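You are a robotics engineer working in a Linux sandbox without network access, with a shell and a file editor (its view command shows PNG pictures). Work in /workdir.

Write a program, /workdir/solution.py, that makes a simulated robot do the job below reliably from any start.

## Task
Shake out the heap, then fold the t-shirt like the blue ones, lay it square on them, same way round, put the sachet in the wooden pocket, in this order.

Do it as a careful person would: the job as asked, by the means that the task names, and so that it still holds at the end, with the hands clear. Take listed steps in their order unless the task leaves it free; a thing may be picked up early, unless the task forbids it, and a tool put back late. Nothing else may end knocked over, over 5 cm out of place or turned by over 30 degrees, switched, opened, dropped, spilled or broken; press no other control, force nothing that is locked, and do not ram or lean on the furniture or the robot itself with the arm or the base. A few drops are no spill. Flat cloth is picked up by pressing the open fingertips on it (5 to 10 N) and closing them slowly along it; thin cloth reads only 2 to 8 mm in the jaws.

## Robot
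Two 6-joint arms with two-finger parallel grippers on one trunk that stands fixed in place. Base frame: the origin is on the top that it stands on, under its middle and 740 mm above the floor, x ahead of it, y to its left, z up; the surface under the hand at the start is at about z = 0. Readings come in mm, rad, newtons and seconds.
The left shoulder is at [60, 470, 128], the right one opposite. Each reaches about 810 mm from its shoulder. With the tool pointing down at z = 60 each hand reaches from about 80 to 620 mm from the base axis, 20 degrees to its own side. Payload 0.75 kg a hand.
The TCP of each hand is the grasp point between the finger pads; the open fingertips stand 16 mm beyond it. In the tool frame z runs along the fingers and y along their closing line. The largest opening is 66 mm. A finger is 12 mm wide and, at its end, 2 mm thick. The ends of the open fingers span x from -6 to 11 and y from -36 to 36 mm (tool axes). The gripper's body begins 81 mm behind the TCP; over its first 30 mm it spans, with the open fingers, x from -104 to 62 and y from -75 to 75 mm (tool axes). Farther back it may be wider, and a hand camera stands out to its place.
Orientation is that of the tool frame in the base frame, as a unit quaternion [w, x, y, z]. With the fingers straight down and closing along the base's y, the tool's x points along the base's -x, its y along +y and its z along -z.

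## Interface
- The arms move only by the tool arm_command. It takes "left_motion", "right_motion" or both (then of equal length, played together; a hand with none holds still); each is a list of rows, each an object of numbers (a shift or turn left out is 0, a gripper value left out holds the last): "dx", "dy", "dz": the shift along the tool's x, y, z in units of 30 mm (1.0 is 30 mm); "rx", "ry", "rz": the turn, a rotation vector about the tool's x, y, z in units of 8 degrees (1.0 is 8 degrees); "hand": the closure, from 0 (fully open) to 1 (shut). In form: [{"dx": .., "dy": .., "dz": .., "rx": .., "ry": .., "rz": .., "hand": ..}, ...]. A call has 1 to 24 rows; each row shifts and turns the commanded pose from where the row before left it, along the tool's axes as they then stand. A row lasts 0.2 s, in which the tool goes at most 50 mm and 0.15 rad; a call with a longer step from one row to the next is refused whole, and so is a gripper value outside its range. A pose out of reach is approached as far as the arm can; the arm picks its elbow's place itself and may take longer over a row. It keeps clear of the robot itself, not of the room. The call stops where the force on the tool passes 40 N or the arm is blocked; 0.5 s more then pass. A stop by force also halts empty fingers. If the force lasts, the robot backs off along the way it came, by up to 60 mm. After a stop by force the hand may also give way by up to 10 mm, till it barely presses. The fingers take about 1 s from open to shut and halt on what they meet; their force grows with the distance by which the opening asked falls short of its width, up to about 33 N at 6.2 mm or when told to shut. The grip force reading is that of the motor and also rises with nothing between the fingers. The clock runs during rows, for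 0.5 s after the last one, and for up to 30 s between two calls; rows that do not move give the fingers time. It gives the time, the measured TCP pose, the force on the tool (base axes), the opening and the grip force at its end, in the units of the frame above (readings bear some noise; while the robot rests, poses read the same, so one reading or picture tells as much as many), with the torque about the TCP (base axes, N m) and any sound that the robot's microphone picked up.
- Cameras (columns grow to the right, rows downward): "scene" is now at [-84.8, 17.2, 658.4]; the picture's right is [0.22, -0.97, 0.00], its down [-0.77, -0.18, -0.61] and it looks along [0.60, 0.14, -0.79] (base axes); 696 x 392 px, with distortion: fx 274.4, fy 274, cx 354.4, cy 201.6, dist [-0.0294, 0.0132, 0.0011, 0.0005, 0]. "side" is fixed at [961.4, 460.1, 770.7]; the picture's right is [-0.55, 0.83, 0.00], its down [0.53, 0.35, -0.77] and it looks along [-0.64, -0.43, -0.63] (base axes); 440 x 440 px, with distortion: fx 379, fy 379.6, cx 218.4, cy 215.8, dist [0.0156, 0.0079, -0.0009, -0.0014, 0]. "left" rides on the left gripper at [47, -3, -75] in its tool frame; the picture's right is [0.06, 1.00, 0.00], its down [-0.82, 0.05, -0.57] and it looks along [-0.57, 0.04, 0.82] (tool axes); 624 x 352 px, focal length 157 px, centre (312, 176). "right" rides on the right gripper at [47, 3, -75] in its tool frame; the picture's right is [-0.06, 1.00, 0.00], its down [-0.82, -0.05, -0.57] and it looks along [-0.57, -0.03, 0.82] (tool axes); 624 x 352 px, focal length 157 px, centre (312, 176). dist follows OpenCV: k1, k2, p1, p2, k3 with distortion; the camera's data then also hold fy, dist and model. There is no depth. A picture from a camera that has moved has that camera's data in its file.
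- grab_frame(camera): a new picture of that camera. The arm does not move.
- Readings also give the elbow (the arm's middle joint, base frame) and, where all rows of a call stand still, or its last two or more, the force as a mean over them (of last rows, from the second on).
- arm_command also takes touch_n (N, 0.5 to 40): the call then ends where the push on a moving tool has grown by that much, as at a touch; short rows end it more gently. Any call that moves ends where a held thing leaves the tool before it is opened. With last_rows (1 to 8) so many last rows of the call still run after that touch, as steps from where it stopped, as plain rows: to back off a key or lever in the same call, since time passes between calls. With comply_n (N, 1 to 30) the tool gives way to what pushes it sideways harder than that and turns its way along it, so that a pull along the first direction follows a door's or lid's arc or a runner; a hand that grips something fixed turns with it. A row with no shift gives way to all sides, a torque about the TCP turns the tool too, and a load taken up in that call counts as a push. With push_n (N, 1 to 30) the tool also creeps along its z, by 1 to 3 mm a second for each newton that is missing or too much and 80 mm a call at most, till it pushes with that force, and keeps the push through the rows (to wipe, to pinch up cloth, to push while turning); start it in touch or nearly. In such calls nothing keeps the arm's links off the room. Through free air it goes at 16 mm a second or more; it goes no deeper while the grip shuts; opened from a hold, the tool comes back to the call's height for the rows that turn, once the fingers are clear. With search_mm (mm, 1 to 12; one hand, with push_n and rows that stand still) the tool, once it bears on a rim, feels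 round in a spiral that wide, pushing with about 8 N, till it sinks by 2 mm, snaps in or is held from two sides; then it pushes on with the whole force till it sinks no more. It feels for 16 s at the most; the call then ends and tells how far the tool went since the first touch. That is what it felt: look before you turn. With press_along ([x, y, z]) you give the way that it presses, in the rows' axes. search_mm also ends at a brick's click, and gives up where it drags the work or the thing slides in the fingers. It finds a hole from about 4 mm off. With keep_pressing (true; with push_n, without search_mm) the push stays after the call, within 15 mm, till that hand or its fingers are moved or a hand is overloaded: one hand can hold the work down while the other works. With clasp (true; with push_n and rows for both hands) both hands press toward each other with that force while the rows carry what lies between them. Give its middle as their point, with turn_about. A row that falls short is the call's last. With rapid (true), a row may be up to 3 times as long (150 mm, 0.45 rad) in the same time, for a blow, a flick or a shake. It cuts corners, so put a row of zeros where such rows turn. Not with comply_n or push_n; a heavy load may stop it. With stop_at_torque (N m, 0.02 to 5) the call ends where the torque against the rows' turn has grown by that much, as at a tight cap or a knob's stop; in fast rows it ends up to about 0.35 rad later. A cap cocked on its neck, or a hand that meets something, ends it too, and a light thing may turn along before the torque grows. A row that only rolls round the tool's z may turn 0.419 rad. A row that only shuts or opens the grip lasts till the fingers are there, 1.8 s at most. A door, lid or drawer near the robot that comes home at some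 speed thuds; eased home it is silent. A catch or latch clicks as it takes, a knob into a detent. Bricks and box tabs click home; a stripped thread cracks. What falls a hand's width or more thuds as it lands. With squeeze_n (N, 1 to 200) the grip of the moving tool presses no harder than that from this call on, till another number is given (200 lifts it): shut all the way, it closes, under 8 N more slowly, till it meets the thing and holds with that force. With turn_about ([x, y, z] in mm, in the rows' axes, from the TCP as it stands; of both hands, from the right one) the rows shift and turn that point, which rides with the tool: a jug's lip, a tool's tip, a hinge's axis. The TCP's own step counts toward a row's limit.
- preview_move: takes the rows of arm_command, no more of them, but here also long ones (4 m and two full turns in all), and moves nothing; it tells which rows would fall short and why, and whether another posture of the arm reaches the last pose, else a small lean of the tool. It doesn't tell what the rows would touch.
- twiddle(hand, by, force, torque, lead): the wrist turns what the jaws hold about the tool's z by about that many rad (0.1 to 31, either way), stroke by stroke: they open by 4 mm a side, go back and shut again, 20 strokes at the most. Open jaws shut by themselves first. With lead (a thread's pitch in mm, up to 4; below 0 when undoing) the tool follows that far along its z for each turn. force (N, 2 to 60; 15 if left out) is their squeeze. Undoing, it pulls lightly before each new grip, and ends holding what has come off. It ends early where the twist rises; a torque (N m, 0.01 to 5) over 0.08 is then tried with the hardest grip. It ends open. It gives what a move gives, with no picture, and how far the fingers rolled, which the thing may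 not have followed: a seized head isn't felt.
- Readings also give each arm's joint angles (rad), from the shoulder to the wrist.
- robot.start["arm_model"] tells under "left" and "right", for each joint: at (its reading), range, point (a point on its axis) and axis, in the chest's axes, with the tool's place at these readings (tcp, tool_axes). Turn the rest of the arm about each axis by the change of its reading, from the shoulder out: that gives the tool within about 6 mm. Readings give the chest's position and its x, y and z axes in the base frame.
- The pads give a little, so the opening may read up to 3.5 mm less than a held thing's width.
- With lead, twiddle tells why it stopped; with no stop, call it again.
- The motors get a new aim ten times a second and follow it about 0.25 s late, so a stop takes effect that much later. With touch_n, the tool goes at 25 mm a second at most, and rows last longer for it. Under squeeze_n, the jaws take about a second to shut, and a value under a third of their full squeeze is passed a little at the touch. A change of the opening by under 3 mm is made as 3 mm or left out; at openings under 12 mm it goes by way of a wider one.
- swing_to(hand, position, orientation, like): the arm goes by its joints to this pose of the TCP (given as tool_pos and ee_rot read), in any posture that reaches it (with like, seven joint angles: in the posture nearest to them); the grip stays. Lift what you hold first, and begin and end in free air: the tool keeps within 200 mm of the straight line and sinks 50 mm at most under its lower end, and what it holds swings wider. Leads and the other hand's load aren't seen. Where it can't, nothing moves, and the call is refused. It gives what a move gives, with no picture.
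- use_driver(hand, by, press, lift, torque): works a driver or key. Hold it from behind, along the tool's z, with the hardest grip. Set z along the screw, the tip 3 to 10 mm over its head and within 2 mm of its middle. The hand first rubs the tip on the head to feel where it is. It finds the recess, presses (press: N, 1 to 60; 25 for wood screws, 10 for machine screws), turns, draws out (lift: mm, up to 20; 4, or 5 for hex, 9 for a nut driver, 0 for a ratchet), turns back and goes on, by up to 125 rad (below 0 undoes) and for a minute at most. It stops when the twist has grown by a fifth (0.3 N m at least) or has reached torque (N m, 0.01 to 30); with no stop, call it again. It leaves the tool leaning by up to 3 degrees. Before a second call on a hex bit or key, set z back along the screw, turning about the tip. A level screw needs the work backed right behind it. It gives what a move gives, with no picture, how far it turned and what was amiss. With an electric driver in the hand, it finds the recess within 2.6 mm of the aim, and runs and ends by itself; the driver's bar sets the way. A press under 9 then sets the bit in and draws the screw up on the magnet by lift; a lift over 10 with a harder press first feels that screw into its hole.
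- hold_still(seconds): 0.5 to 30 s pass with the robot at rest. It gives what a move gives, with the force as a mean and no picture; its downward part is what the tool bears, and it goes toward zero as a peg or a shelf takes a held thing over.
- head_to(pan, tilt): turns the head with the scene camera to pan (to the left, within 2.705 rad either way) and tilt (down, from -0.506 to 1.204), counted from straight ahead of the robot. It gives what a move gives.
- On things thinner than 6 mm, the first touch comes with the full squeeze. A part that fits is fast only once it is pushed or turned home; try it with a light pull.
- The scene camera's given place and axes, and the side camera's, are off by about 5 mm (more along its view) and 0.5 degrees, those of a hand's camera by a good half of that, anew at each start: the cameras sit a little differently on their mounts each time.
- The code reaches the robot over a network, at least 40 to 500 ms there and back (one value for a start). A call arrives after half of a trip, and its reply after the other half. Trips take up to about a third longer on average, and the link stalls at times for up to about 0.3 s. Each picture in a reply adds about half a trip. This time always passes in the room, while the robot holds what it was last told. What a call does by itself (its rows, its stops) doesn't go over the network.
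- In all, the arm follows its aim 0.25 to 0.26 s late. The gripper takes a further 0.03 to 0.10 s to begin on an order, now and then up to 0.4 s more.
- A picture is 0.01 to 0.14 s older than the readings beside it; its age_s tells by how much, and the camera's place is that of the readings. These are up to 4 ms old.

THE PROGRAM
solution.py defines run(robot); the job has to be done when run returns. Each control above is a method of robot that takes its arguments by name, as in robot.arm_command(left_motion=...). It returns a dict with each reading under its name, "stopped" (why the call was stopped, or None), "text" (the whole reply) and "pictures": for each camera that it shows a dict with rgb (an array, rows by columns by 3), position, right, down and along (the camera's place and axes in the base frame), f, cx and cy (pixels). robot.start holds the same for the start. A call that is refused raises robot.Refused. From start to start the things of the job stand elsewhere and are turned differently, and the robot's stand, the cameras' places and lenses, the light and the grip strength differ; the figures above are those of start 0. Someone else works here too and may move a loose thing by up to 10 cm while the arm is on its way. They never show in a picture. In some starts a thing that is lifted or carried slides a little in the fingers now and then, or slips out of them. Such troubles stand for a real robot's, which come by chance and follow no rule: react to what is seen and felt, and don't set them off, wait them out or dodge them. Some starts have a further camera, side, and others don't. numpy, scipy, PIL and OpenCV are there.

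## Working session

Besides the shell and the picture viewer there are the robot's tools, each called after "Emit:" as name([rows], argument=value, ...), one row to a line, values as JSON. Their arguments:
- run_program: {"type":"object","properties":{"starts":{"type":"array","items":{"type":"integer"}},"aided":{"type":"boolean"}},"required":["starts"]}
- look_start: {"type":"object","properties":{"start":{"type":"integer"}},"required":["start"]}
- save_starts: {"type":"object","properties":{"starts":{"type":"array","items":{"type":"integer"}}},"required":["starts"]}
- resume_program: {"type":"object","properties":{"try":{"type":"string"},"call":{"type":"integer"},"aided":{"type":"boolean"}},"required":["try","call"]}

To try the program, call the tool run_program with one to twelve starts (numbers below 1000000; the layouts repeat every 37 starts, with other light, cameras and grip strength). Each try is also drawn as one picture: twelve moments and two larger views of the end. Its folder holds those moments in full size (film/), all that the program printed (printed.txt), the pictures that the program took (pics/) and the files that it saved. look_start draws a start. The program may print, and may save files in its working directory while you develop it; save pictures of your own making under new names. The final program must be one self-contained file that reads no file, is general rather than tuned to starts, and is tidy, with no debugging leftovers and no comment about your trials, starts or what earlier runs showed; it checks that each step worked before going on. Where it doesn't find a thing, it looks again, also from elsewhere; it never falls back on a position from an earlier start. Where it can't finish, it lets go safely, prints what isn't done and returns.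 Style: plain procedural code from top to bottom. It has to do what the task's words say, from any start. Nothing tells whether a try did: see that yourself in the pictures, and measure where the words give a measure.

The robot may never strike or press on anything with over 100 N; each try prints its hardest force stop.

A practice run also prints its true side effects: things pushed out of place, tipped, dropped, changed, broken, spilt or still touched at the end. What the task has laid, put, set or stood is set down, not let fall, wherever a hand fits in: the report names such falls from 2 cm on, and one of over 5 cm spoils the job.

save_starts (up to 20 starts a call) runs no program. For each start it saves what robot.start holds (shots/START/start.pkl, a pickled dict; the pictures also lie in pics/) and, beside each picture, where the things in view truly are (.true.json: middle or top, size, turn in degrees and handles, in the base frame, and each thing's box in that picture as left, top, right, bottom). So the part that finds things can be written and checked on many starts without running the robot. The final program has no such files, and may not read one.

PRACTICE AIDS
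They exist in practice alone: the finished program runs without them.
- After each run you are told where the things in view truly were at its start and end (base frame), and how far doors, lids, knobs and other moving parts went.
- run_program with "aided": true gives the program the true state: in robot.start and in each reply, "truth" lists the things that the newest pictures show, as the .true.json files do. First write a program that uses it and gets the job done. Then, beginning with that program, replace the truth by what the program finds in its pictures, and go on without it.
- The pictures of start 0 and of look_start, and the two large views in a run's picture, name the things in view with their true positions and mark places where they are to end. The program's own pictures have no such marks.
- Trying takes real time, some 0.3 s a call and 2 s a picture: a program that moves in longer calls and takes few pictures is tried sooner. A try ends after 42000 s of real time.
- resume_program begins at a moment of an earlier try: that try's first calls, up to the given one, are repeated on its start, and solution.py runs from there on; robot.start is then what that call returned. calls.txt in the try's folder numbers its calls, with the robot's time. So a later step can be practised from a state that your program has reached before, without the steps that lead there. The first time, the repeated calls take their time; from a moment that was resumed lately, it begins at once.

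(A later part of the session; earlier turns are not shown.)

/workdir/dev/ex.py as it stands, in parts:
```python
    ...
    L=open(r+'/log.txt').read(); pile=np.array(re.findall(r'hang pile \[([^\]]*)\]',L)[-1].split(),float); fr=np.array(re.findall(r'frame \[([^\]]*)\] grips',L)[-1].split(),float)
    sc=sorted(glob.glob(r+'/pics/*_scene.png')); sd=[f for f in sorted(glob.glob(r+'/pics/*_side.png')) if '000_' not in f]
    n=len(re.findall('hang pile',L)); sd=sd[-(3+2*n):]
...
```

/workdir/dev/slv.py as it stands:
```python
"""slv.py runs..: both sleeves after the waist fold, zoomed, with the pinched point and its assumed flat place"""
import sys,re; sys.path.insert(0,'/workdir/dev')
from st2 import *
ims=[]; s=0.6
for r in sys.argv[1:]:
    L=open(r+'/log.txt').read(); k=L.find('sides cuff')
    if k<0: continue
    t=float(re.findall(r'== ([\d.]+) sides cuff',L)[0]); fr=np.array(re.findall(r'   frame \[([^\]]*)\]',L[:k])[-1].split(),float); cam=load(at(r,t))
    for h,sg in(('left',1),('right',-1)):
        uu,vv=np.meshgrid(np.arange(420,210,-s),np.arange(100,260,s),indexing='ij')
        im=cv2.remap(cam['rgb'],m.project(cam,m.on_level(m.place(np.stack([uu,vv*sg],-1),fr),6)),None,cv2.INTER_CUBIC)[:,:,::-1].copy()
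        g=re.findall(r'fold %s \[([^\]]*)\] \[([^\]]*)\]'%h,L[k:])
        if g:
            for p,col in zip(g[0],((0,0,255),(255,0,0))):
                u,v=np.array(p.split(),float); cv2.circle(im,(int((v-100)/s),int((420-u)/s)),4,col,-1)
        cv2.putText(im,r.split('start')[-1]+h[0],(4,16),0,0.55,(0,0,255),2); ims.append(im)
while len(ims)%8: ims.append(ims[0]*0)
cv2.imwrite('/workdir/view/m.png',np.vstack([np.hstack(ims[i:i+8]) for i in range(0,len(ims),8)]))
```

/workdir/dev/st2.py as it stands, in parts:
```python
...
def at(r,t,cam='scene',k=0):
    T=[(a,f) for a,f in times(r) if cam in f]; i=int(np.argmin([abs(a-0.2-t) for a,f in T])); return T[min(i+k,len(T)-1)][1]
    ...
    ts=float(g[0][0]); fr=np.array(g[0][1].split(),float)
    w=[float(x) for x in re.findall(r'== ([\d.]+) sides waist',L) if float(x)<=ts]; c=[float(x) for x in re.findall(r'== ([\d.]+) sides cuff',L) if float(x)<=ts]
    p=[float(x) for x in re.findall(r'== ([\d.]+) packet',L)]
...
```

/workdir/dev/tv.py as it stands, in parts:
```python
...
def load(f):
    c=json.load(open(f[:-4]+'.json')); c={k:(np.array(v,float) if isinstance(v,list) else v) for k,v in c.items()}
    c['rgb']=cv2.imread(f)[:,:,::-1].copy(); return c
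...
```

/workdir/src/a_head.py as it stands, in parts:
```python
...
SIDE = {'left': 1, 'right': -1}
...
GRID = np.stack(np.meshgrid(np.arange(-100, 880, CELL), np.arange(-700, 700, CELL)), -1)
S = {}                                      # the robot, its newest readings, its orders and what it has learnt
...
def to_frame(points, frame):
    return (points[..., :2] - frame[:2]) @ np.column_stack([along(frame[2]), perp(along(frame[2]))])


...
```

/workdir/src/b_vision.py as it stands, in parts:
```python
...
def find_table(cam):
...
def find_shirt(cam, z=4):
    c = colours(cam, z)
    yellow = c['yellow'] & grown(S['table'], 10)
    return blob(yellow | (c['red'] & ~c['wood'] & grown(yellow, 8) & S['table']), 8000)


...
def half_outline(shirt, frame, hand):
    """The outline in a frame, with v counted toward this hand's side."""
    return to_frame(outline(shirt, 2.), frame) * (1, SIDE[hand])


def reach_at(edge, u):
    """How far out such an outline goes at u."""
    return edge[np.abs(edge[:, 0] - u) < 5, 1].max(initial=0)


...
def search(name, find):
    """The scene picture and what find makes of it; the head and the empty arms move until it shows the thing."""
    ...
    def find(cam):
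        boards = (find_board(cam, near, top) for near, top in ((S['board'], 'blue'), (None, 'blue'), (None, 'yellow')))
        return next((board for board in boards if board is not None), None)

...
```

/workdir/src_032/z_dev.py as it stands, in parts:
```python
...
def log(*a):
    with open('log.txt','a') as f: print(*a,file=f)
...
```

```bash
cd /workdir/runs; cat > ../dev/reg.py <<'E'
"""reg.py runs..: per side: cuff edge, end, resulting half widths in the flat frame"""
import sys,re; sys.path.insert(0,'/workdir/dev')
from st2 import *
rows=[]
for r in sys.argv[1:]:
    L=open(r+'/log.txt').read(); k=L.find('sides cuff')
    if k<0: continue
    T=[float(x) for x in re.findall(r'== ([\d.]+) sides cuff',L)]
    if len(T)!=2: continue
    fr=np.array(re.findall(r'   frame \[([^\]]*)\]',L[:k])[-1].split(),float)
    c0=load(r+'/pics/'+sorted(os.path.basename(f) for f in glob.glob(r+'/pics/*_scene.png'))[1]); m.S['table']=m.find_table(c0)
    a,b=(m.find_shirt(load(at(r,t))) for t in T)
    for h in m.HANDS:
        g=re.findall(r'fold %s \[([^\]]*)\] \[([^\]]*)\] (-?\d+)'%h,L[k:])
        if not g: continue
        s,f=(np.array(x.split(),float) for x in g[0][:2]); e=float(g[0][2])
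        ea,eb=m.half_outline(a,fr,h),m.half_outline(b,fr,h)
        pa=m.to_frame(m.GRID[a],fr)*(1,m.SIDE[h]); area=((pa[:,0]>200)&(pa[:,1]>150)).sum()*4
        sl=ea[(ea[:,0]>235)&(ea[:,0]<365)]
        rows.append([int(r[:3]),int(r.split('start')[1]),m.SIDE[h],*s,*f,e,sl[:,1].max(),area,m.reach_at(ea,55),*[m.reach_at(eb,u) for u in(55,220,280,340,375)]])
rows=np.array(rows); np.save('/workdir/dev/reg.npy',rows); np.set_printoptions(linewidth=200,suppress=True,precision=0,threshold=99999)
print('batch start side su sv fu fv end max area waist | 55 220 280 340 375'); print(rows)
E
python3 ../dev/reg.py 032_start* 035_start*; python3 ../dev/slv.py 035_start*
```

```text
batch start side su sv fu fv end max area waist | 55 220 280 340 375
[[  32. 1005.    1.  257.  190.  272.  202.  -50.  212. 5248.   87.   88.   89.   88.   85.   78.]
 [  32. 1005.   -1.  300.  178.  295.  197.  -45.  200. 3432.   89.   89.   86.   79.   73.   69.]
 [  32.  112.    1.  262.  193.  277.  205.  -53.  215. 5288.   84.   82.   73.   69.   63.   57.]
 [  32.  112.   -1.  276.  160.  280.  178.  -26.  180. 1748.   89.   92.  100.  100.   98.   99.]
 [  32.  115.    1.  269.  197.  283.  209.  -57.  217. 5556.   92.   88.   92.   94.   90.   86.]
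 [  32.  115.   -1.  270.  199.  287.  208.  -56.  226. 7096.   92.   90.   84.   78.   76.   74.]
 [  32.  116.    1.  274.  204.  290.  215.  -63.  223. 6232.   91.   89.   90.   89.   83.   79.]
 [  32.  116.   -1.  269.  197.  285.  208.  -56.  223. 6580.   93.   91.   84.   77.   73.   70.]
 [  32.  122.    1.  255.  198.  272.  206.  -54.  219. 6252.   79.   78.   79.   76.   72.   68.]
 [  32.  122.   -1.  282.  179.  287.  198.  -46.  208. 5424.   97.   97.   89.   81.   76.   73.]
 [  32.  123.    1.  260.  195.  277.  203.  -51.  221. 6484.   86.   84.   88.   89.   86.   84.]
 [  32.  123.   -1.  276.  198.  289.  211.  -59.  222. 6456.   89.   88.   86.   79.   77.   75.]
 [  32.  124.    1.  257.  190.  273.  200.  -48.  216. 5504.   83.   85.   86.   87.   84.   82.]
 [  32.  124.   -1.  281.  192.  290.  209.  -57.  217. 6124.   93.  100.   97.   88.   81.   76.]
 [  32.  125.    1.  252.  189.  268.  200.  -48.  213. 5008.   83.   77.   74.   74.   72.   68.]
 [  32.  125.   -1.  276.  189.  286.  205.  -53.  214. 5448.   96.   96.   93.   89.   85.   82.]
 [  32.  126.    1.  259.  190.  274.  202.  -50.  210. 5544.   80.   78.   80.   77.   73.   68.]
 [  32.  126.   -1.  281.  176.  285.  194.  -42.  197. 5000.   94.   94.   97.   90.   86.   81.]
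 [  32.  127.    1.  265.  192.  279.  205.  -53.  214. 4984.   84.   85.   86.   84.   82.   78.]
 [  32.  127.   -1.  307.  168.  299.  182.  -30.  192. 2596.   93.   93.   92.   84.   74.   69.]
 [  32.  128.    1.  259.  197.  276.  205.  -53.  224. 6520.   85.   84.   95.   92.   91.   90.]
 [  32.  128.   -1.  261.  158.  270.  175.  -23.  182. 1928.   92.   92.   93.   88.   89.   90.]
 [  32.  139.    1.  263.  166.  275.  181.  -29.  203. 3808.   95.  102.  117.  116.  114.  112.]
 [  32.  139.   -1.  273.  199.  287.  211.  -59.  217. 6640.   79.   82.   75.   68.   63.   61.]
 [  35.  129.    1.  254.  179.  269.  192.  -40.  206. 4844.   91.   84.   87.   88.   87.   86.]
 [  35.  129.   -1.  276.  164.  281.  182.  -30.  188. 2584.   95.   94.   87.   82.   76.   80.]
 [  35.  130.    1.  242.  192.  260.  199.  -47.  221. 6336.   85.   85.   81.   80.   82.   82.]
 [  35.  130.   -1.  273.  165.  279.  183.  -31.  187. 2900.   90.   89.   90.   85.   79.   73.]
 [  35.  131.    1.  259.  189.  275.  198.  -46.  219. 5736.   83.   84.   90.   92.   87.   79.]
 [  35.  131.   -1.  285.  182.  288.  201.  -49.  208. 4676.   96.   96.   96.   91.   87.   82.]
 [  35.  132.    1.  255.  192.  271.  202.  -50.  217. 5540.   90.   92.   98.   97.   92.   86.]
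 [  35.  132.   -1.  289.  192.  290.  211.  -59.  208. 5768.   93.   94.   91.   82.   78.   74.]
 [  35.  133.    1.  274.  199.  288.  211.  -59.  222. 5660.   86.   85.   89.   92.   94.   92.]
 [  35.  133.   -1.  314.  174.  306.  188.  -36.  195. 3020.   83.   81.   71.   62.   51.   46.]
 [  35.  134.    1.  255.  182.  271.  192.  -40.  216. 5404.   88.   84.   85.   85.   86.   84.]
 [  35.  134.   -1.  265.  168.  275.  184.  -32.  200. 3572.   92.   93.   95.   88.   86.   81.]
 [  35.  135.    1.  266.  196.  282.  206.  -54.  223. 6556.   83.   83.   84.   83.   80.   75.]
 [  35.  135.   -1.  278.  197.  290.  209.  -57.  226. 6820.   91.   89.   82.   81.   78.   75.]
 [  35.  136.    1.  262.  201.  278.  211.  -59.  218. 6260.   87.   88.   88.   85.   80.   74.]
 [  35.  136.   -1.  284.  199.  290.  213.  -61.  223. 6352.   87.   87.   83.   77.   73.   72.]
 [  35.  137.    1.  248.  171.  262.  184.  -32.  199. 4888.   86.   87.   99.   94.   91.   90.]
 [  35.  137.   -1.  292.  172.  291.  191.  -39.  196. 4348.   86.   86.   83.   78.   69.   66.]
 [  35.  138.    1.  259.  169.  271.  183.  -31.  198. 4260.   85.   85.   81.   79.   76.   76.]
 [  35.  138.   -1.  262.  181.  275.  195.  -43.  203. 4960.   98.   98.  103.   99.   97.   93.]
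 [  35.  140.    1.  260.  197.  277.  205.  -53.  221. 6580.   83.   77.   72.   69.   70.   67.]
 [  35.  140.   -1.  281.  161.  284.  180.  -28.  186. 1892.   92.   95.  104.   97.   91.   87.]
 [  35.  178.    1.  323.  156.  315.  170.  -18.  179. 1568.   92.   93.   96.   91.   82.   76.]
 [  35.  178.   -1.  251.  191.  268.  201.  -49.  213. 5196.   88.   87.   84.   82.   79.   76.]]
```

View /workdir/view/m.png

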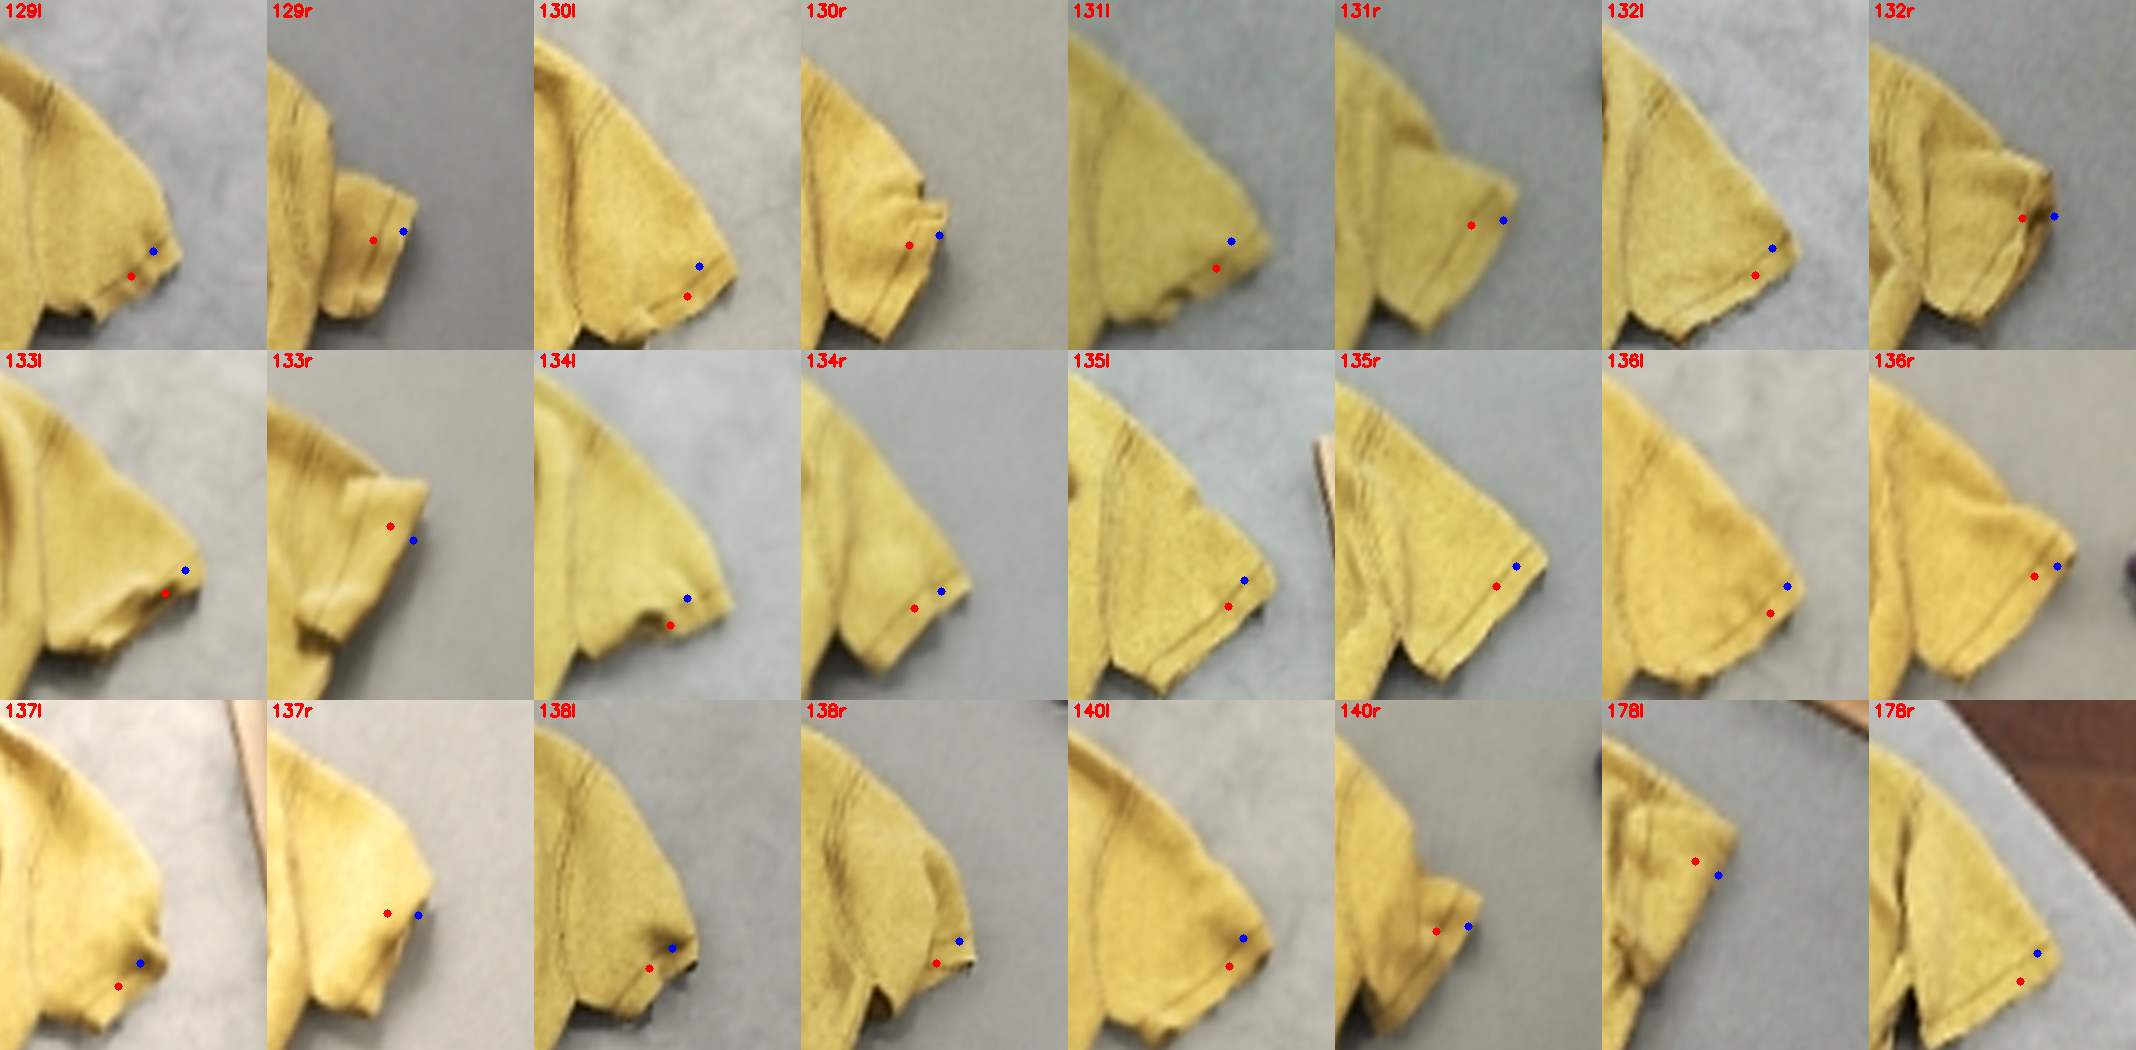

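```bash
cd /workdir/runs; cat > ../dev/reg2.py <<'E'
"""reg2.py runs..: collar centre (flat frame) on the flat shirt, after waist, after cuffs; widths"""
import sys,re; sys.path.insert(0,'/workdir/dev')
from st2 import *
def neck(mask,fr,a,b):
    p=m.to_frame(m.GRID[mask],fr); top=np.percentile(p[np.abs(p[:,1])<80,0],99.8)
    return np.mean([(q[:,1].max()+q[:,1].min())/2 for d in range(a,b,4) for q in [p[np.abs(p[:,0]-top+d)<2]]]),top
for r in sys.argv[1:]:
    L=open(r+'/log.txt').read(); k=L.find('sides cuff')
    if k<0: continue
    T=[float(x) for x in re.findall(r'== ([\d.]+) sides cuff',L)]; W=[float(x) for x in re.findall(r'== ([\d.]+) sides waist',L)]
    if len(T)!=2: continue
    fr=np.array(re.findall(r'   frame \[([^\]]*)\]',L[:k])[-1].split(),float)
    c0=load(r+'/pics/'+sorted(os.path.basename(f) for f in glob.glob(r+'/pics/*_scene.png'))[1]); m.S['table']=m.find_table(c0)
    f,a,b=(m.find_shirt(load(at(r,t))) for t in [W[0]]+T)
    e=[float(x) for x in re.findall(r'fold \w+ \[[^\]]*\] \[[^\]]*\] (-?\d+)',L[k:])]
    l,rr=(m.reach_at(m.half_outline(b,fr,h),340) for h in m.HANDS)
    nk=re.findall(r"'neck': \[([^\]]*)\]",L)
    tr=[m.to_frame(np.array(re.search(r"'neck': \[([^\]]*)\]",L[L.index('== %s sides'%t):]).group(1).split(','),float),fr)[1] if 'neck' in L else 0 for t in [W[0]]+T]
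    print(r,'neck flat %.0f waist %.0f | true %.0f %.0f %.0f | L %.0f R %.0f centre %.0f width %.0f ends %s'%(neck(f,fr,12,50)[0],neck(a,fr,12,50)[0],*tr,l,rr,(l-rr)/2,l+rr,e), 'waist',[round(m.reach_at(m.half_outline(a,fr,h),55)) for h in m.HANDS])
E
python3 ../dev/reg2.py 032_start* 035_start*
```

```text
032_start1005 neck flat 2 waist 5 | true 11 6 7 | L 85 R 73 centre 6 width 158 ends [-50.0, -45.0] waist [87, 89]
032_start112 neck flat 6 waist -4 | true 14 13 -14 | L 63 R 98 centre -18 width 161 ends [-53.0, -26.0] waist [84, 89]
032_start115 neck flat -3 waist 2 | true 2 -2 5 | L 90 R 76 centre 7 width 166 ends [-57.0, -56.0] waist [92, 92]
032_start116 neck flat 7 waist 7 | true 2 0 2 | L 83 R 73 centre 5 width 156 ends [-63.0, -56.0] waist [91, 93]
032_start122 neck flat 9 waist 3 | true 14 16 12 | L 72 R 76 centre -2 width 148 ends [-54.0, -46.0] waist [79, 97]
032_start123 neck flat 2 waist 4 | true 2 3 5 | L 86 R 77 centre 5 width 163 ends [-51.0, -59.0] waist [86, 89]
032_start124 neck flat 7 waist 2 | true 11 7 2 | L 84 R 81 centre 1 width 165 ends [-48.0, -57.0] waist [83, 93]
032_start125 neck flat 2 waist -2 | true 1 1 -5 | L 72 R 85 centre -6 width 156 ends [-48.0, -53.0] waist [83, 96]
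032_start126 neck flat 1 waist -1 | true 12 12 6 | L 73 R 86 centre -6 width 159 ends [-50.0, -42.0] waist [80, 94]
032_start127 neck flat 1 waist 5 | true 7 3 2 | L 82 R 74 centre 4 width 156 ends [-53.0, -30.0] waist [84, 93]
032_start128 neck flat 11 waist 7 | true 12 14 13 | L 91 R 89 centre 1 width 180 ends [-53.0, -23.0] waist [85, 92]
032_start139 neck flat -9 waist 3 | true -6 -9 11 | L 114 R 63 centre 26 width 178 ends [-29.0, -59.0] waist [95, 79]
035_start129 neck flat 11 waist 5 | true -6 -7 -8 | L 87 R 76 centre 6 width 163 ends [-40.0, -30.0] waist [91, 95]
035_start130 neck flat 9 waist 9 | true 10 12 2 | L 82 R 79 centre 2 width 161 ends [-47.0, -31.0] waist [85, 90]
035_start131 neck flat 5 waist 0 | true 10 12 11 | L 87 R 87 centre -0 width 174 ends [-46.0, -49.0] waist [83, 96]
035_start132 neck flat 3 waist 4 | true 13 13 14 | L 92 R 78 centre 7 width 170 ends [-50.0, -59.0] waist [90, 93]
035_start133 neck flat 1 waist 9 | true 9 1 25 | L 94 R 51 centre 22 width 145 ends [-59.0, -36.0] waist [86, 83]
035_start134 neck flat 10 waist 4 | true 12 12 11 | L 86 R 86 centre 0 width 172 ends [-40.0, -32.0] waist [88, 92]
035_start135 neck flat 2 waist 3 | true 7 8 7 | L 80 R 78 centre 1 width 158 ends [-54.0, -57.0] waist [83, 91]
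035_start136 neck flat -4 waist -0 | true 13 12 11 | L 80 R 73 centre 3 width 154 ends [-59.0, -61.0] waist [87, 87]
035_start137 neck flat 1 waist 5 | true 16 15 15 | L 91 R 69 centre 11 width 160 ends [-32.0, -39.0] waist [86, 86]
035_start138 neck flat 6 waist 1 | true 3 -2 -3 | L 76 R 97 centre -10 width 173 ends [-31.0, -43.0] waist [85, 98]
035_start140 neck flat 8 waist 4 | true 1 3 -11 | L 70 R 91 centre -11 width 161 ends [-53.0, -28.0] waist [83, 92]
035_start178 neck flat 5 waist 5 | true -10 -16 -17 | L 82 R 79 centre 2 width 161 ends [-18.0, -49.0] waist [92, 88]
```

```bash
cd /workdir/runs; cat > ../dev/own.py <<'E'
"""own.py runs..: true hem corners, cuff corners and neck in the shirt's frame at strip, packet, pile"""
import sys,re,ast,numpy as np; sys.path.insert(0,'/workdir'); import solution as m
np.set_printoptions(linewidth=200,suppress=True,precision=0)
def tr(L,key,last=False):
    k=(L.rindex if last else L.index)(key); return ast.literal_eval(re.search(r'truth (\{.*\})',L[k:]).group(1))
for r in sys.argv[1:]:
    L=open(r+'/log.txt').read()
    if 'on pile' not in L or 'truth' not in L: continue
    fs=np.array(re.findall(r' strip \[([^\]]*)\]',L)[0].split(),float); fp=np.array(re.findall(r'frame \[([^\]]*)\] grips',L)[0].split(),float); pl=np.array(re.findall(r'hang pile \[([^\]]*)\]',L)[-1].split(),float)
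    s=r[-3:]
    for key,f in((' strip ',fs),(' packet ',fp),('on pile',pl)):
        t=tr(L,key); o=m.to_frame(np.array(t['own_corners']),f); n=m.to_frame(np.array(t['neck']),f)
        s+=' | hem %3.0f cuffs (%4.0f %4.0f)(%4.0f %4.0f) neck %3.0f'%(o[1,1]-o[0,1],*o[2],*o[3],n[1])
    print(s, re.findall(r'right right (\[.*\])',L)[-1])
E
python3 ../dev/own.py 032_start* 035_start*; grep -m1 -A1 "sides waist" 035_start136/log.txt | cut -c1-400;  grep -m1 "   frame.*cover 0.9" 035_start136/log.txt
```

```text
005 | hem  70 cuffs (  80  -43)( 113   57) neck  -0 | hem  69 cuffs (  23  -40)(  14   39) neck  -8 | hem  97 cuffs ( -36   -5)( -41    8) neck   3 [ 6. -0. 10. -3. 13.  8.]
115 | hem  56 cuffs ( 105  -47)( 108   56) neck  -6 | hem  54 cuffs (  -9  -57)(  12   10) neck  -4 | hem  49 cuffs ( -36  -29)( -41   12) neck -10 [  6.  -7.   8.  -5.  26. -12.]
122 | hem  41 cuffs (  82  -59)(  91   55) neck  11 | hem  44 cuffs (  19  -64)(  11   12) neck   4 | hem  73 cuffs ( -27  -69)( -31   -8) neck  -7 [ 14.   9.   2.  -8.  11. -10.]
123 | hem  36 cuffs (  72  -49)( 105   54) neck  -2 | hem  43 cuffs (   7  -51)(  34    4) neck  -7 | hem  66 cuffs ( -27  -53)( -26   -6) neck   1 [12. -3. 12. -1. 11. -2.]
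124 | hem 114 cuffs (  91  -28)(  90   58) neck  -1 | hem 126 cuffs (   9  -48)(   4   29) neck  -1 | hem 145 cuffs ( -27  -37)( -32   27) neck   2 [16. -1. 16.  2. 20. -1.]
125 | hem  36 cuffs (  94  -49)( 112   51) neck   2 | hem  50 cuffs (  28  -62)(  35   43) neck  -2 | hem 137 cuffs ( -28  -43)( -57   -6) neck  -7 [10. -7.  6.  4. 23. -8.]
126 | hem  40 cuffs (  93  -44)(  99   51) neck  12 | hem  47 cuffs (  18  -44)(  38    6) neck  19 | hem  68 cuffs ( -33  -29)(  -3  -16) neck   8 [ 9.  4.  4. -6. 21. -2.]
127 | hem  44 cuffs (  79  -44)( 117   48) neck  -3 | hem  46 cuffs (  19  -52)( -12   31) neck  -2 | hem  82 cuffs ( -53  -20)( -60   -1) neck -16 [ 8. -0.  7. -7. 22. -3.]
128 | hem  38 cuffs (  95  -29)(  64  -21) neck   9 | hem  42 cuffs (  16  -24)(  62  -53) neck  16 | hem  78 cuffs ( -14  -21)(  39  -63) neck  15 [ 9. -3. 10. -1. 25.  7.]
129 | hem  65 cuffs (  85   -6)(  81    0) neck -15 | hem  68 cuffs (  44   25)(  58  -73) neck  -2 | hem  95 cuffs (  12   36)(  26  -71) neck   9 [10. -4. 21.  2. 36. 11.]
130 | hem  76 cuffs (  72  -38)(  80   46) neck   1 | hem  76 cuffs (  26  -40)(   8   13) neck  -5 | hem  60 cuffs (  -5  -40)( -19    8) neck  -2 [17. -1.  2. -9.  7. -5.]
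131 | hem  45 cuffs (  85  -40)(  95   47) neck   7 | hem  49 cuffs (   3  -14)(  25    9) neck   6 | hem  72 cuffs ( -49   25)( -55  -10) neck  14 [17.  6. 16. 10. 22.  2.]
132 | hem  50 cuffs (  91  -41)( 107   49) neck   2 | hem  60 cuffs (  27  -38)(  24   11) neck  11 | hem 104 cuffs ( -33   17)( -51  -23) neck   7 [14. -3. 24. 12. 22.  7.]
133 | hem  58 cuffs ( 123  -58)( 154   41) neck  -1 | hem  60 cuffs (  18  -56)(  30   32) neck -14 | hem 116 cuffs ( -26  -18)( -37   23) neck  33 [ 14.  -1.  24. -11.   2.   7.]
134 | hem  42 cuffs (  81   -7)(  51    5) neck  10 | hem  49 cuffs (  29    2)(  40  -38) neck  17 | hem  65 cuffs ( -14   -8)(  -0  -32) neck   3 [21.  2.  8.  4. 25. -7.]
135 | hem  38 cuffs (  80  -57)( 104   63) neck   3 | hem  47 cuffs (   4  -55)(  11  -19) neck  14 | hem  65 cuffs ( -37  -42)( -20  -29) neck  12 [17.  1. 16. -4.  5.  6.]
136 | hem  38 cuffs (  90  -58)( 111   76) neck   5 | hem  48 cuffs (  15  -53)(  20   28) neck   9 | hem  73 cuffs ( -30  -40)( -51   13) neck   4 [13.  3.  3. -0. 14. -5.]
137 | hem  37 cuffs (  67    5)(  91   49) neck   0 | hem  41 cuffs (  43  -12)(  29   20) neck   1 | hem  56 cuffs (   5   -6)( -26   23) neck -13 [16. -3. 11. -3.  9. -4.]
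138 | hem  47 cuffs (  66    1)(  78   39) neck   8 | hem  50 cuffs (  31  -12)(  21  -11) neck   8 | hem  72 cuffs ( -18  -23)( -45  -19) neck -12 [13.  7. 10.  8. 27. -5.]
140 | hem  37 cuffs (  88  -58)(  90   35) neck   4 | hem  42 cuffs (  -2  -58)(  11   -4) neck  11 | hem  63 cuffs ( -47  -37)( -25   -8) neck  -8 [17.  9.  3.  3. 19. -7.]
178 | hem  75 cuffs ( 148  -12)(  85   40) neck -21 | hem  75 cuffs ( -42   -0)(  26   24) neck -18 | hem 136 cuffs ( -49   33)( -58  -30) neck -11 [ 5. -5. 25.  4. 21. 16.]
== 62.8 sides waist {'left': array([ 55., 160.]), 'right': array([ 55., 159.])}
      truth {'centre': [352.0, 0.0, 4.0], 'corners': [[121.0, 146.0, 4.0], [130.0, -159.0, 2.0], [473.0, -234.0, 15.0], [441.0, 243.0, 8.0]], 'top_z': 19.0, 'own_corners': [[134.0, -157.0, 11.0], [122.0, 138.0, 9.0], [441.0, 232.0, 7.0], [473.0, -234.0, 15.0]], 'lies_open': 0.99, 'neck': [552.0, 9.0, 2.0]}
```

```bash
cd /workdir/runs; python3 ../dev/slv.py 032_start* 027_start11[2-9]; cp ../view/m.png ../view/a.png; python3 ../dev/wstat.py 032_start* 035_start* | tail -24 | sed 's/.*\(cuf[^|]*\).*/&/' | awk '{s=$0; sub(/.*cuf/,"cuf",s); sub(/\| fol.*/,"",s); print $1,$2,s}'
```

```text
032 1005 cuf 1.8l 2.1r | sho 3.4l 3.4r 
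032 112 cuf 3.0l 2.7r | sho 0.9l 2.7r 1.6l!
032 115 cuf 1.9l 2.3r | sho 2.3l 0.0r 2.7r 
032 116 cuf 2.1l 1.8r | sho 1.9l 0.0r 3.0r
032 122 cuf 3.7l 1.5r 2.4r | sho 4.4l 2.4r 
032 123 cuf 2.9l 2.3r | sho 3.4l 2.7r 
032 124 cuf 2.3l 2.3r | sho 1.7l 2.3r 2.6l 
032 125 cuf 2.9l 2.2r | sho 1.6l 0.0r 2.6l 2.6r 
032 126 cuf 2.4l 1.9r | sho 3.8l 2.3r 
032 127 cuf 2.2l 2.8r | sho 2.2l 3.0r 
032 128 cuf 1.7l 1.7r | sho 0.0l 2.0r 2.6l 
032 139 cuf 0.0l 1.6r 1.4l | sho 0.0l 2.2r 1.7l
035 129 cuf 1.6l 2.6r | sho 3.2l 1.9r 
035 130 cuf 2.0l 2.6r | sho 2.7l 3.6r 
035 131 cuf 1.4l 0.7r 1.8l 2.2r | sho 1.8l 1.4r 2.5l 2.2r 
035 132 cuf 1.8l 1.9r | sho 3.4l 1.8r 3.0r 
035 133 cuf 1.9l 3.6r | sho 2.2l 3.7r 
035 134 cuf 1.9l 1.6r | sho 2.2l 2.9r 
035 135 cuf 2.0l 2.3r | sho 2.3l 1.8r 3.1r 
035 136 cuf 1.9l 2.3r | sho 3.4l 2.7r 7.2l 7.2r 
035 137 cuf 1.6l 3.7r | sho 2.8l 2.8r 
035 138 cuf 3.3l 2.0r | sho 2.0l 0.0r 3.0r 
035 140 cuf 2.9l 1.8r | sho 2.6l 3.1r 
035 178 cuf 2.0l 2.8r | sho 3.2l 1.2r 2.4r 7.2l 4.8r 
```

View /workdir/view/a.png

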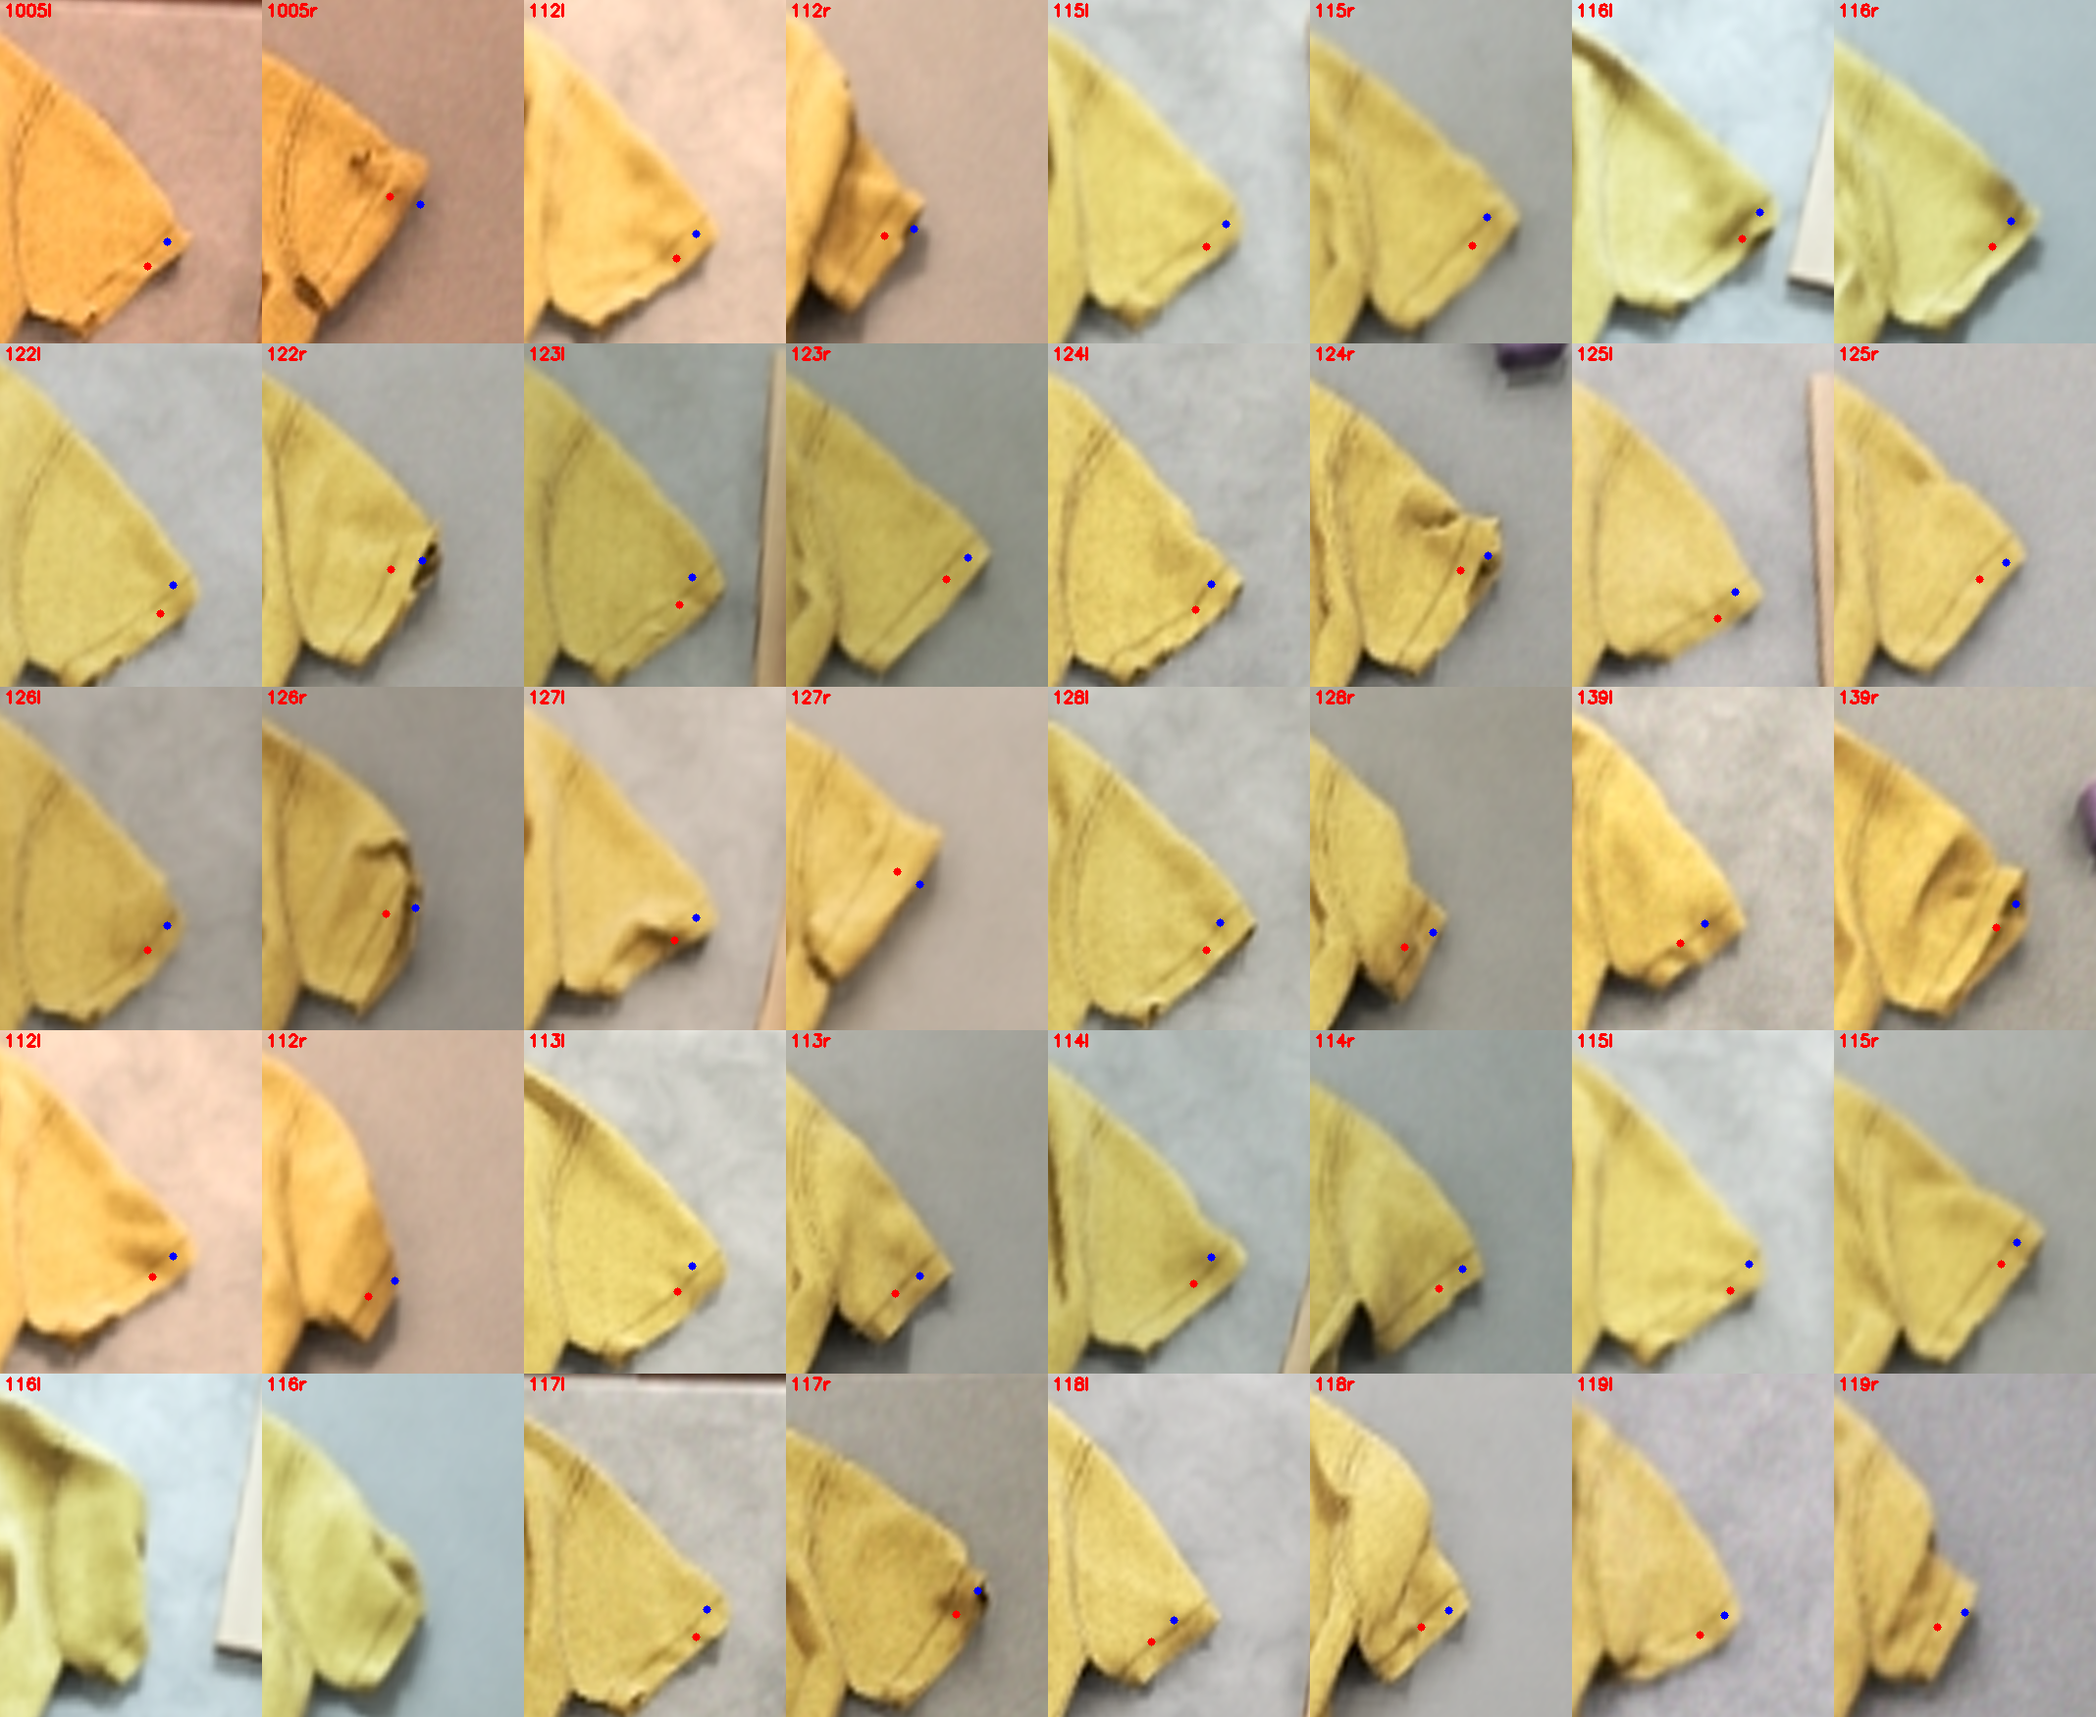

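```bash
cd /workdir/runs; cat > ../dev/plc.py <<'E'
import sys,re,ast,numpy as np; sys.path.insert(0,'/workdir'); import solution as m
np.set_printoptions(linewidth=200,suppress=True,precision=0)
for r in sys.argv[1:]:
    L=open(r+'/log.txt').read()
    if 'on pile' not in L or 'truth' not in L: continue
    k=L.rindex('on pile'); t=ast.literal_eval(re.search(r'truth (\{.*\})',L[k:]).group(1)); o=ast.literal_eval(re.search(r'\n +(\[\{.*\}\])',L[k:]).group(1))
    b=[x for x in o if 'centre' in x and 35<x['centre'][2]<45]
    if not b: continue
    f=np.array([*b[0]['centre'][:2],b[0]['yaw']-90]); pl=np.array(re.findall(r'hang pile \[([^\]]*)\]',L)[-1].split(),float)
    c=m.to_frame(np.array(t['corners']),f); c=c[np.lexsort((c[:,1],c[:,0]>0))] ; c=np.array(sorted(c.tolist(),key=lambda p:(p[0]>0,p[1])))
    print(r[-3:],'pile err',m.to_frame(pl,f),'centre',m.to_frame(np.array(t['centre']),f),'neck',m.to_frame(np.array(t['neck']),f),'corners',*c,'top',t['top_z'],'off',re.findall(r'   off (\[.*\])',L))
E
python3 ../dev/plc.py 032_start* 035_start*; for s in 129 130 133; do grep -B7 -A3 "missed the sachet" 035_start$s/log.txt | cut -c1-200 | grep -v truth; done
```

```text
005 pile err [ 4. -7.] centre [ 8. -4.] neck [-108.   -2.] corners [-95. -97.] [-99.  89.] [ 95. -96.] [107.  93.] top 90.0 off ['[-10.  -4.]']
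115 pile err [-1.  1.] centre [6. 4.] neck [-108.   -9.] corners [ -78. -108.] [-89. 103.] [103. -74.] [101.  91.] top 85.0 off ['[ -8. -12.]', '[-1. -2.]']
122 pile err [-2.  4.] centre [ 5. -8.] neck [-118.   -1.] corners [-103.  -96.] [-115.   67.] [102. -81.] [106.  72.] top 91.0 off ['[ 5. -2.]']
123 pile err [ 1. 10.] centre [3. 0.] neck [-115.   12.] corners [-103.  -95.] [-100.   98.] [ 98. -94.] [100.  87.] top 84.0 off ['[-7.  2.]']
124 pile err [2. 3.] centre [6. 3.] neck [-115.    7.] corners [ -88. -110.] [-100.   97.] [ 95. -78.] [96. 93.] top 90.0 off ['[-4. -1.]']
125 pile err [-3.  5.] centre [-2.  2.] neck [-110.   -1.] corners [-104. -101.] [-102.  104.] [101. -71.] [95. 92.] top 88.0 off ['[ -1. -18.]', '[ 2. -2.]']
126 pile err [-9. -1.] centre [ 7. -7.] neck [-110.    9.] corners [ -85. -108.] [-100.   94.] [ 96. -96.] [105.  85.] top 87.0 off ['[ 4. -6.]']
127 pile err [3. 2.] centre [-3. -3.] neck [-110.  -14.] corners [ -84. -116.] [-107.   91.] [101. -80.] [78. 93.] top 86.0 off ['[-4. -4.]']
128 pile err [-4. -4.] centre [10. -4.] neck [-107.   11.] corners [ -85. -101.] [-93. 103.] [104. -99.] [106.  94.] top 86.0 off ['[-2. -5.]']
129 pile err [-5.  0.] centre [11. -3.] neck [-114.    9.] corners [ -82. -116.] [-97.  96.] [ 106. -102.] [107.  91.] top 88.0 off ['[-3. -5.]']
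130 pile err [2. 6.] centre [ 4. -2.] neck [-115.    7.] corners [-113.  -80.] [-103.   85.] [ 93. -97.] [92. 92.] top 87.0 off ['[-3. -2.]']
131 pile err [-3. -2.] centre [8. 4.] neck [-115.   13.] corners [ -91. -114.] [-78. 128.] [108. -96.] [111.  99.] top 83.0 off ['[-16.  -5.]']
132 pile err [-8. -2.] centre [5. 3.] neck [-115.    6.] corners [ -81. -116.] [-99.  93.] [103. -97.] [104. 109.] top 86.0 off ['[-6. -9.]', '[-1.  1.]']
133 pile err [-13.  -3.] centre [1. 2.] neck [-115.   32.] corners [-101.  -98.] [-78. 119.] [ 88. -89.] [110.  82.] top 90.0 off ['[-12.   5.]']
134 pile err [ 4. -1.] centre [ 6. -3.] neck [-121.    4.] corners [ -90. -108.] [-112.   80.] [106. -92.] [107.  92.] top 86.0 off ['[-3. -4.]']
135 pile err [8. 6.] centre [ 4. -2.] neck [-115.   20.] corners [-109.  -96.] [-97. 101.] [101. -98.] [107.  85.] top 86.0 off ['[-4.  0.]']
136 pile err [-2. -2.] centre [ 3. -2.] neck [-115.    6.] corners [ -96. -107.] [-103.   99.] [106. -93.] [102.  89.] top 81.0 off ['[ 0. -3.]']
137 pile err [ 5. -1.] centre [5. 4.] neck [-111.  -14.] corners [-92. -96.] [-80. 105.] [105. -90.] [103.  98.] top 84.0 off ['[-2.  3.]']
138 pile err [4. 3.] centre [ 6. -0.] neck [-107.   -8.] corners [ -80. -114.] [-103.   92.] [107. -90.] [ 91. 107.] top 85.0 off ['[ -4. -14.]', '[-1. -3.]']
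140 pile err [4. 6.] centre [12. -1.] neck [-116.   -1.] corners [-96. -98.] [-108.   94.] [115. -90.] [104.  99.] top 82.0 off ['[-10.  -8.]']
178 pile err [-7. 13.] centre [-2.  1.] neck [-108.    2.] corners [-128.  -84.] [-84. 115.] [  83. -103.] [107.  92.] top 88.0 off ['[-11.   1.]']
       [{'centre': [521.0, -369.0, 11.0], 'yaw': -62.0, 'tilt': 0}, {'top': [372.0, 397.0, 8.0], 'yaw': 82.0}, {'centre': [547.0, 369.0, 39.0], 'yaw': 83.0, 'tilt': 0}, {'centre': [546.0, 380.0, 18.0]
== 174.6 sachet [ 512. -351.  130.] in pocket frame 241 -722
       [{'centre': [521.0, -369.0, 11.0], 'yaw': -62.0, 'tilt': 0}, {'top': [372.0, 397.0, 8.0], 'yaw': 82.0}, {'centre': [547.0, 369.0, 39.0], 'yaw': 83.0, 'tilt': 0}, {'centre': [546.0, 380.0, 18.0]
   sachet [ 512. -351.  130.] by hand [ 521. -366.  122.]
[sachet] t=184.4
    r tip=[ 518.6 -365.2    2.6] err=[0.3 2.9 1.7] F=[-0.2, 0.2, 1.9] w=0.0 g=0.0
   MISHAP RuntimeError: the fingers have missed the sachet
[mishap] t=184.4
    l tip=[199.9 420.3 263. ] err=[-0.1  0.3 -2. ] F=[0.9, -0.5, -1.9] w=25.6 g=0.1
    r tip=[ 518.6 -365.2    2.6] err=[0.3 2.9 1.7] F=[-0.2, 0.2, 1.9] w=0.0 g=0.0
   reset right [ 0.  0. -1.] [0.246, -0.918, 0.0, 2.115, 0.068, 1.607, -0.18]
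== 208.7 sachet [265.  31.   1.] in pocket frame 33 -336
       [{'centre': [263.0, 26.0, 11.0], 'yaw': 179.0, 'tilt': 0}, {'top': [287.0, 360.0, 8.0], 'yaw': 80.0}, {'centre': [461.0, 327.0, 39.0], 'yaw': 81.0, 'tilt': 0}, {'centre': [461.0, 339.0, 18.0], 
   sachet [265.  31.   1.] by hand [260.  22.  -2.]
[sachet] t=218.0
    l tip=[256.2  20.9   5.2] err=[ 1.3 -2.2  7.2] F=[-0.8, 2.5, 0.3] w=0.0 g=12.2
   MISHAP RuntimeError: the fingers have missed the sachet
[mishap] t=218.0
    l tip=[256.2  20.9   5.2] err=[ 1.3 -2.2  7.2] F=[-0.8, 2.5, 0.3] w=0.0 g=12.2
    r tip=[ 199.9 -419.7  262.6] err=[-0.1  0.3 -2.4] F=[1.1, -1.1, 0.0] w=53.6 g=0.0
       [{'centre': [461.0, -371.0, 11.0], 'yaw': 63.0, 'tilt': 0}, {'top': [302.0, 359.0, 8.0], 'yaw': 99.0}, {'centre': [478.0, 384.0, 39.0], 'yaw': 100.0, 'tilt': 0}, {'centre': [473.0, 383.0, 18.0]
== 186.3 sachet [ 445. -367.   58.] in pocket frame 42 -745
       [{'centre': [461.0, -371.0, 11.0], 'yaw': 63.0, 'tilt': 0}, {'top': [302.0, 359.0, 8.0], 'yaw': 99.0}, {'centre': [478.0, 384.0, 39.0], 'yaw': 100.0, 'tilt': 0}, {'centre': [473.0, 383.0, 18.0]
   sachet [ 445. -367.   58.] by hand [ 458. -361.   61.]
[sachet] t=196.2
    r tip=[ 456.1 -365.2    1.1] err=[2.7 3.6 2.8] F=[-0.6, -0.5, 0.7] w=0.0 g=0.1
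   MISHAP RuntimeError: the fingers have missed the sachet
[mishap] t=196.2
    l tip=[201.  421.3 260.9] err=[ 1.   1.3 -4.1] F=[1.6, -0.8, -0.4] w=25.8 g=0.1
    r tip=[ 456.1 -365.2    1.1] err=[2.7 3.6 2.8] F=[-0.6, -0.5, 0.7] w=0.0 g=0.1
```

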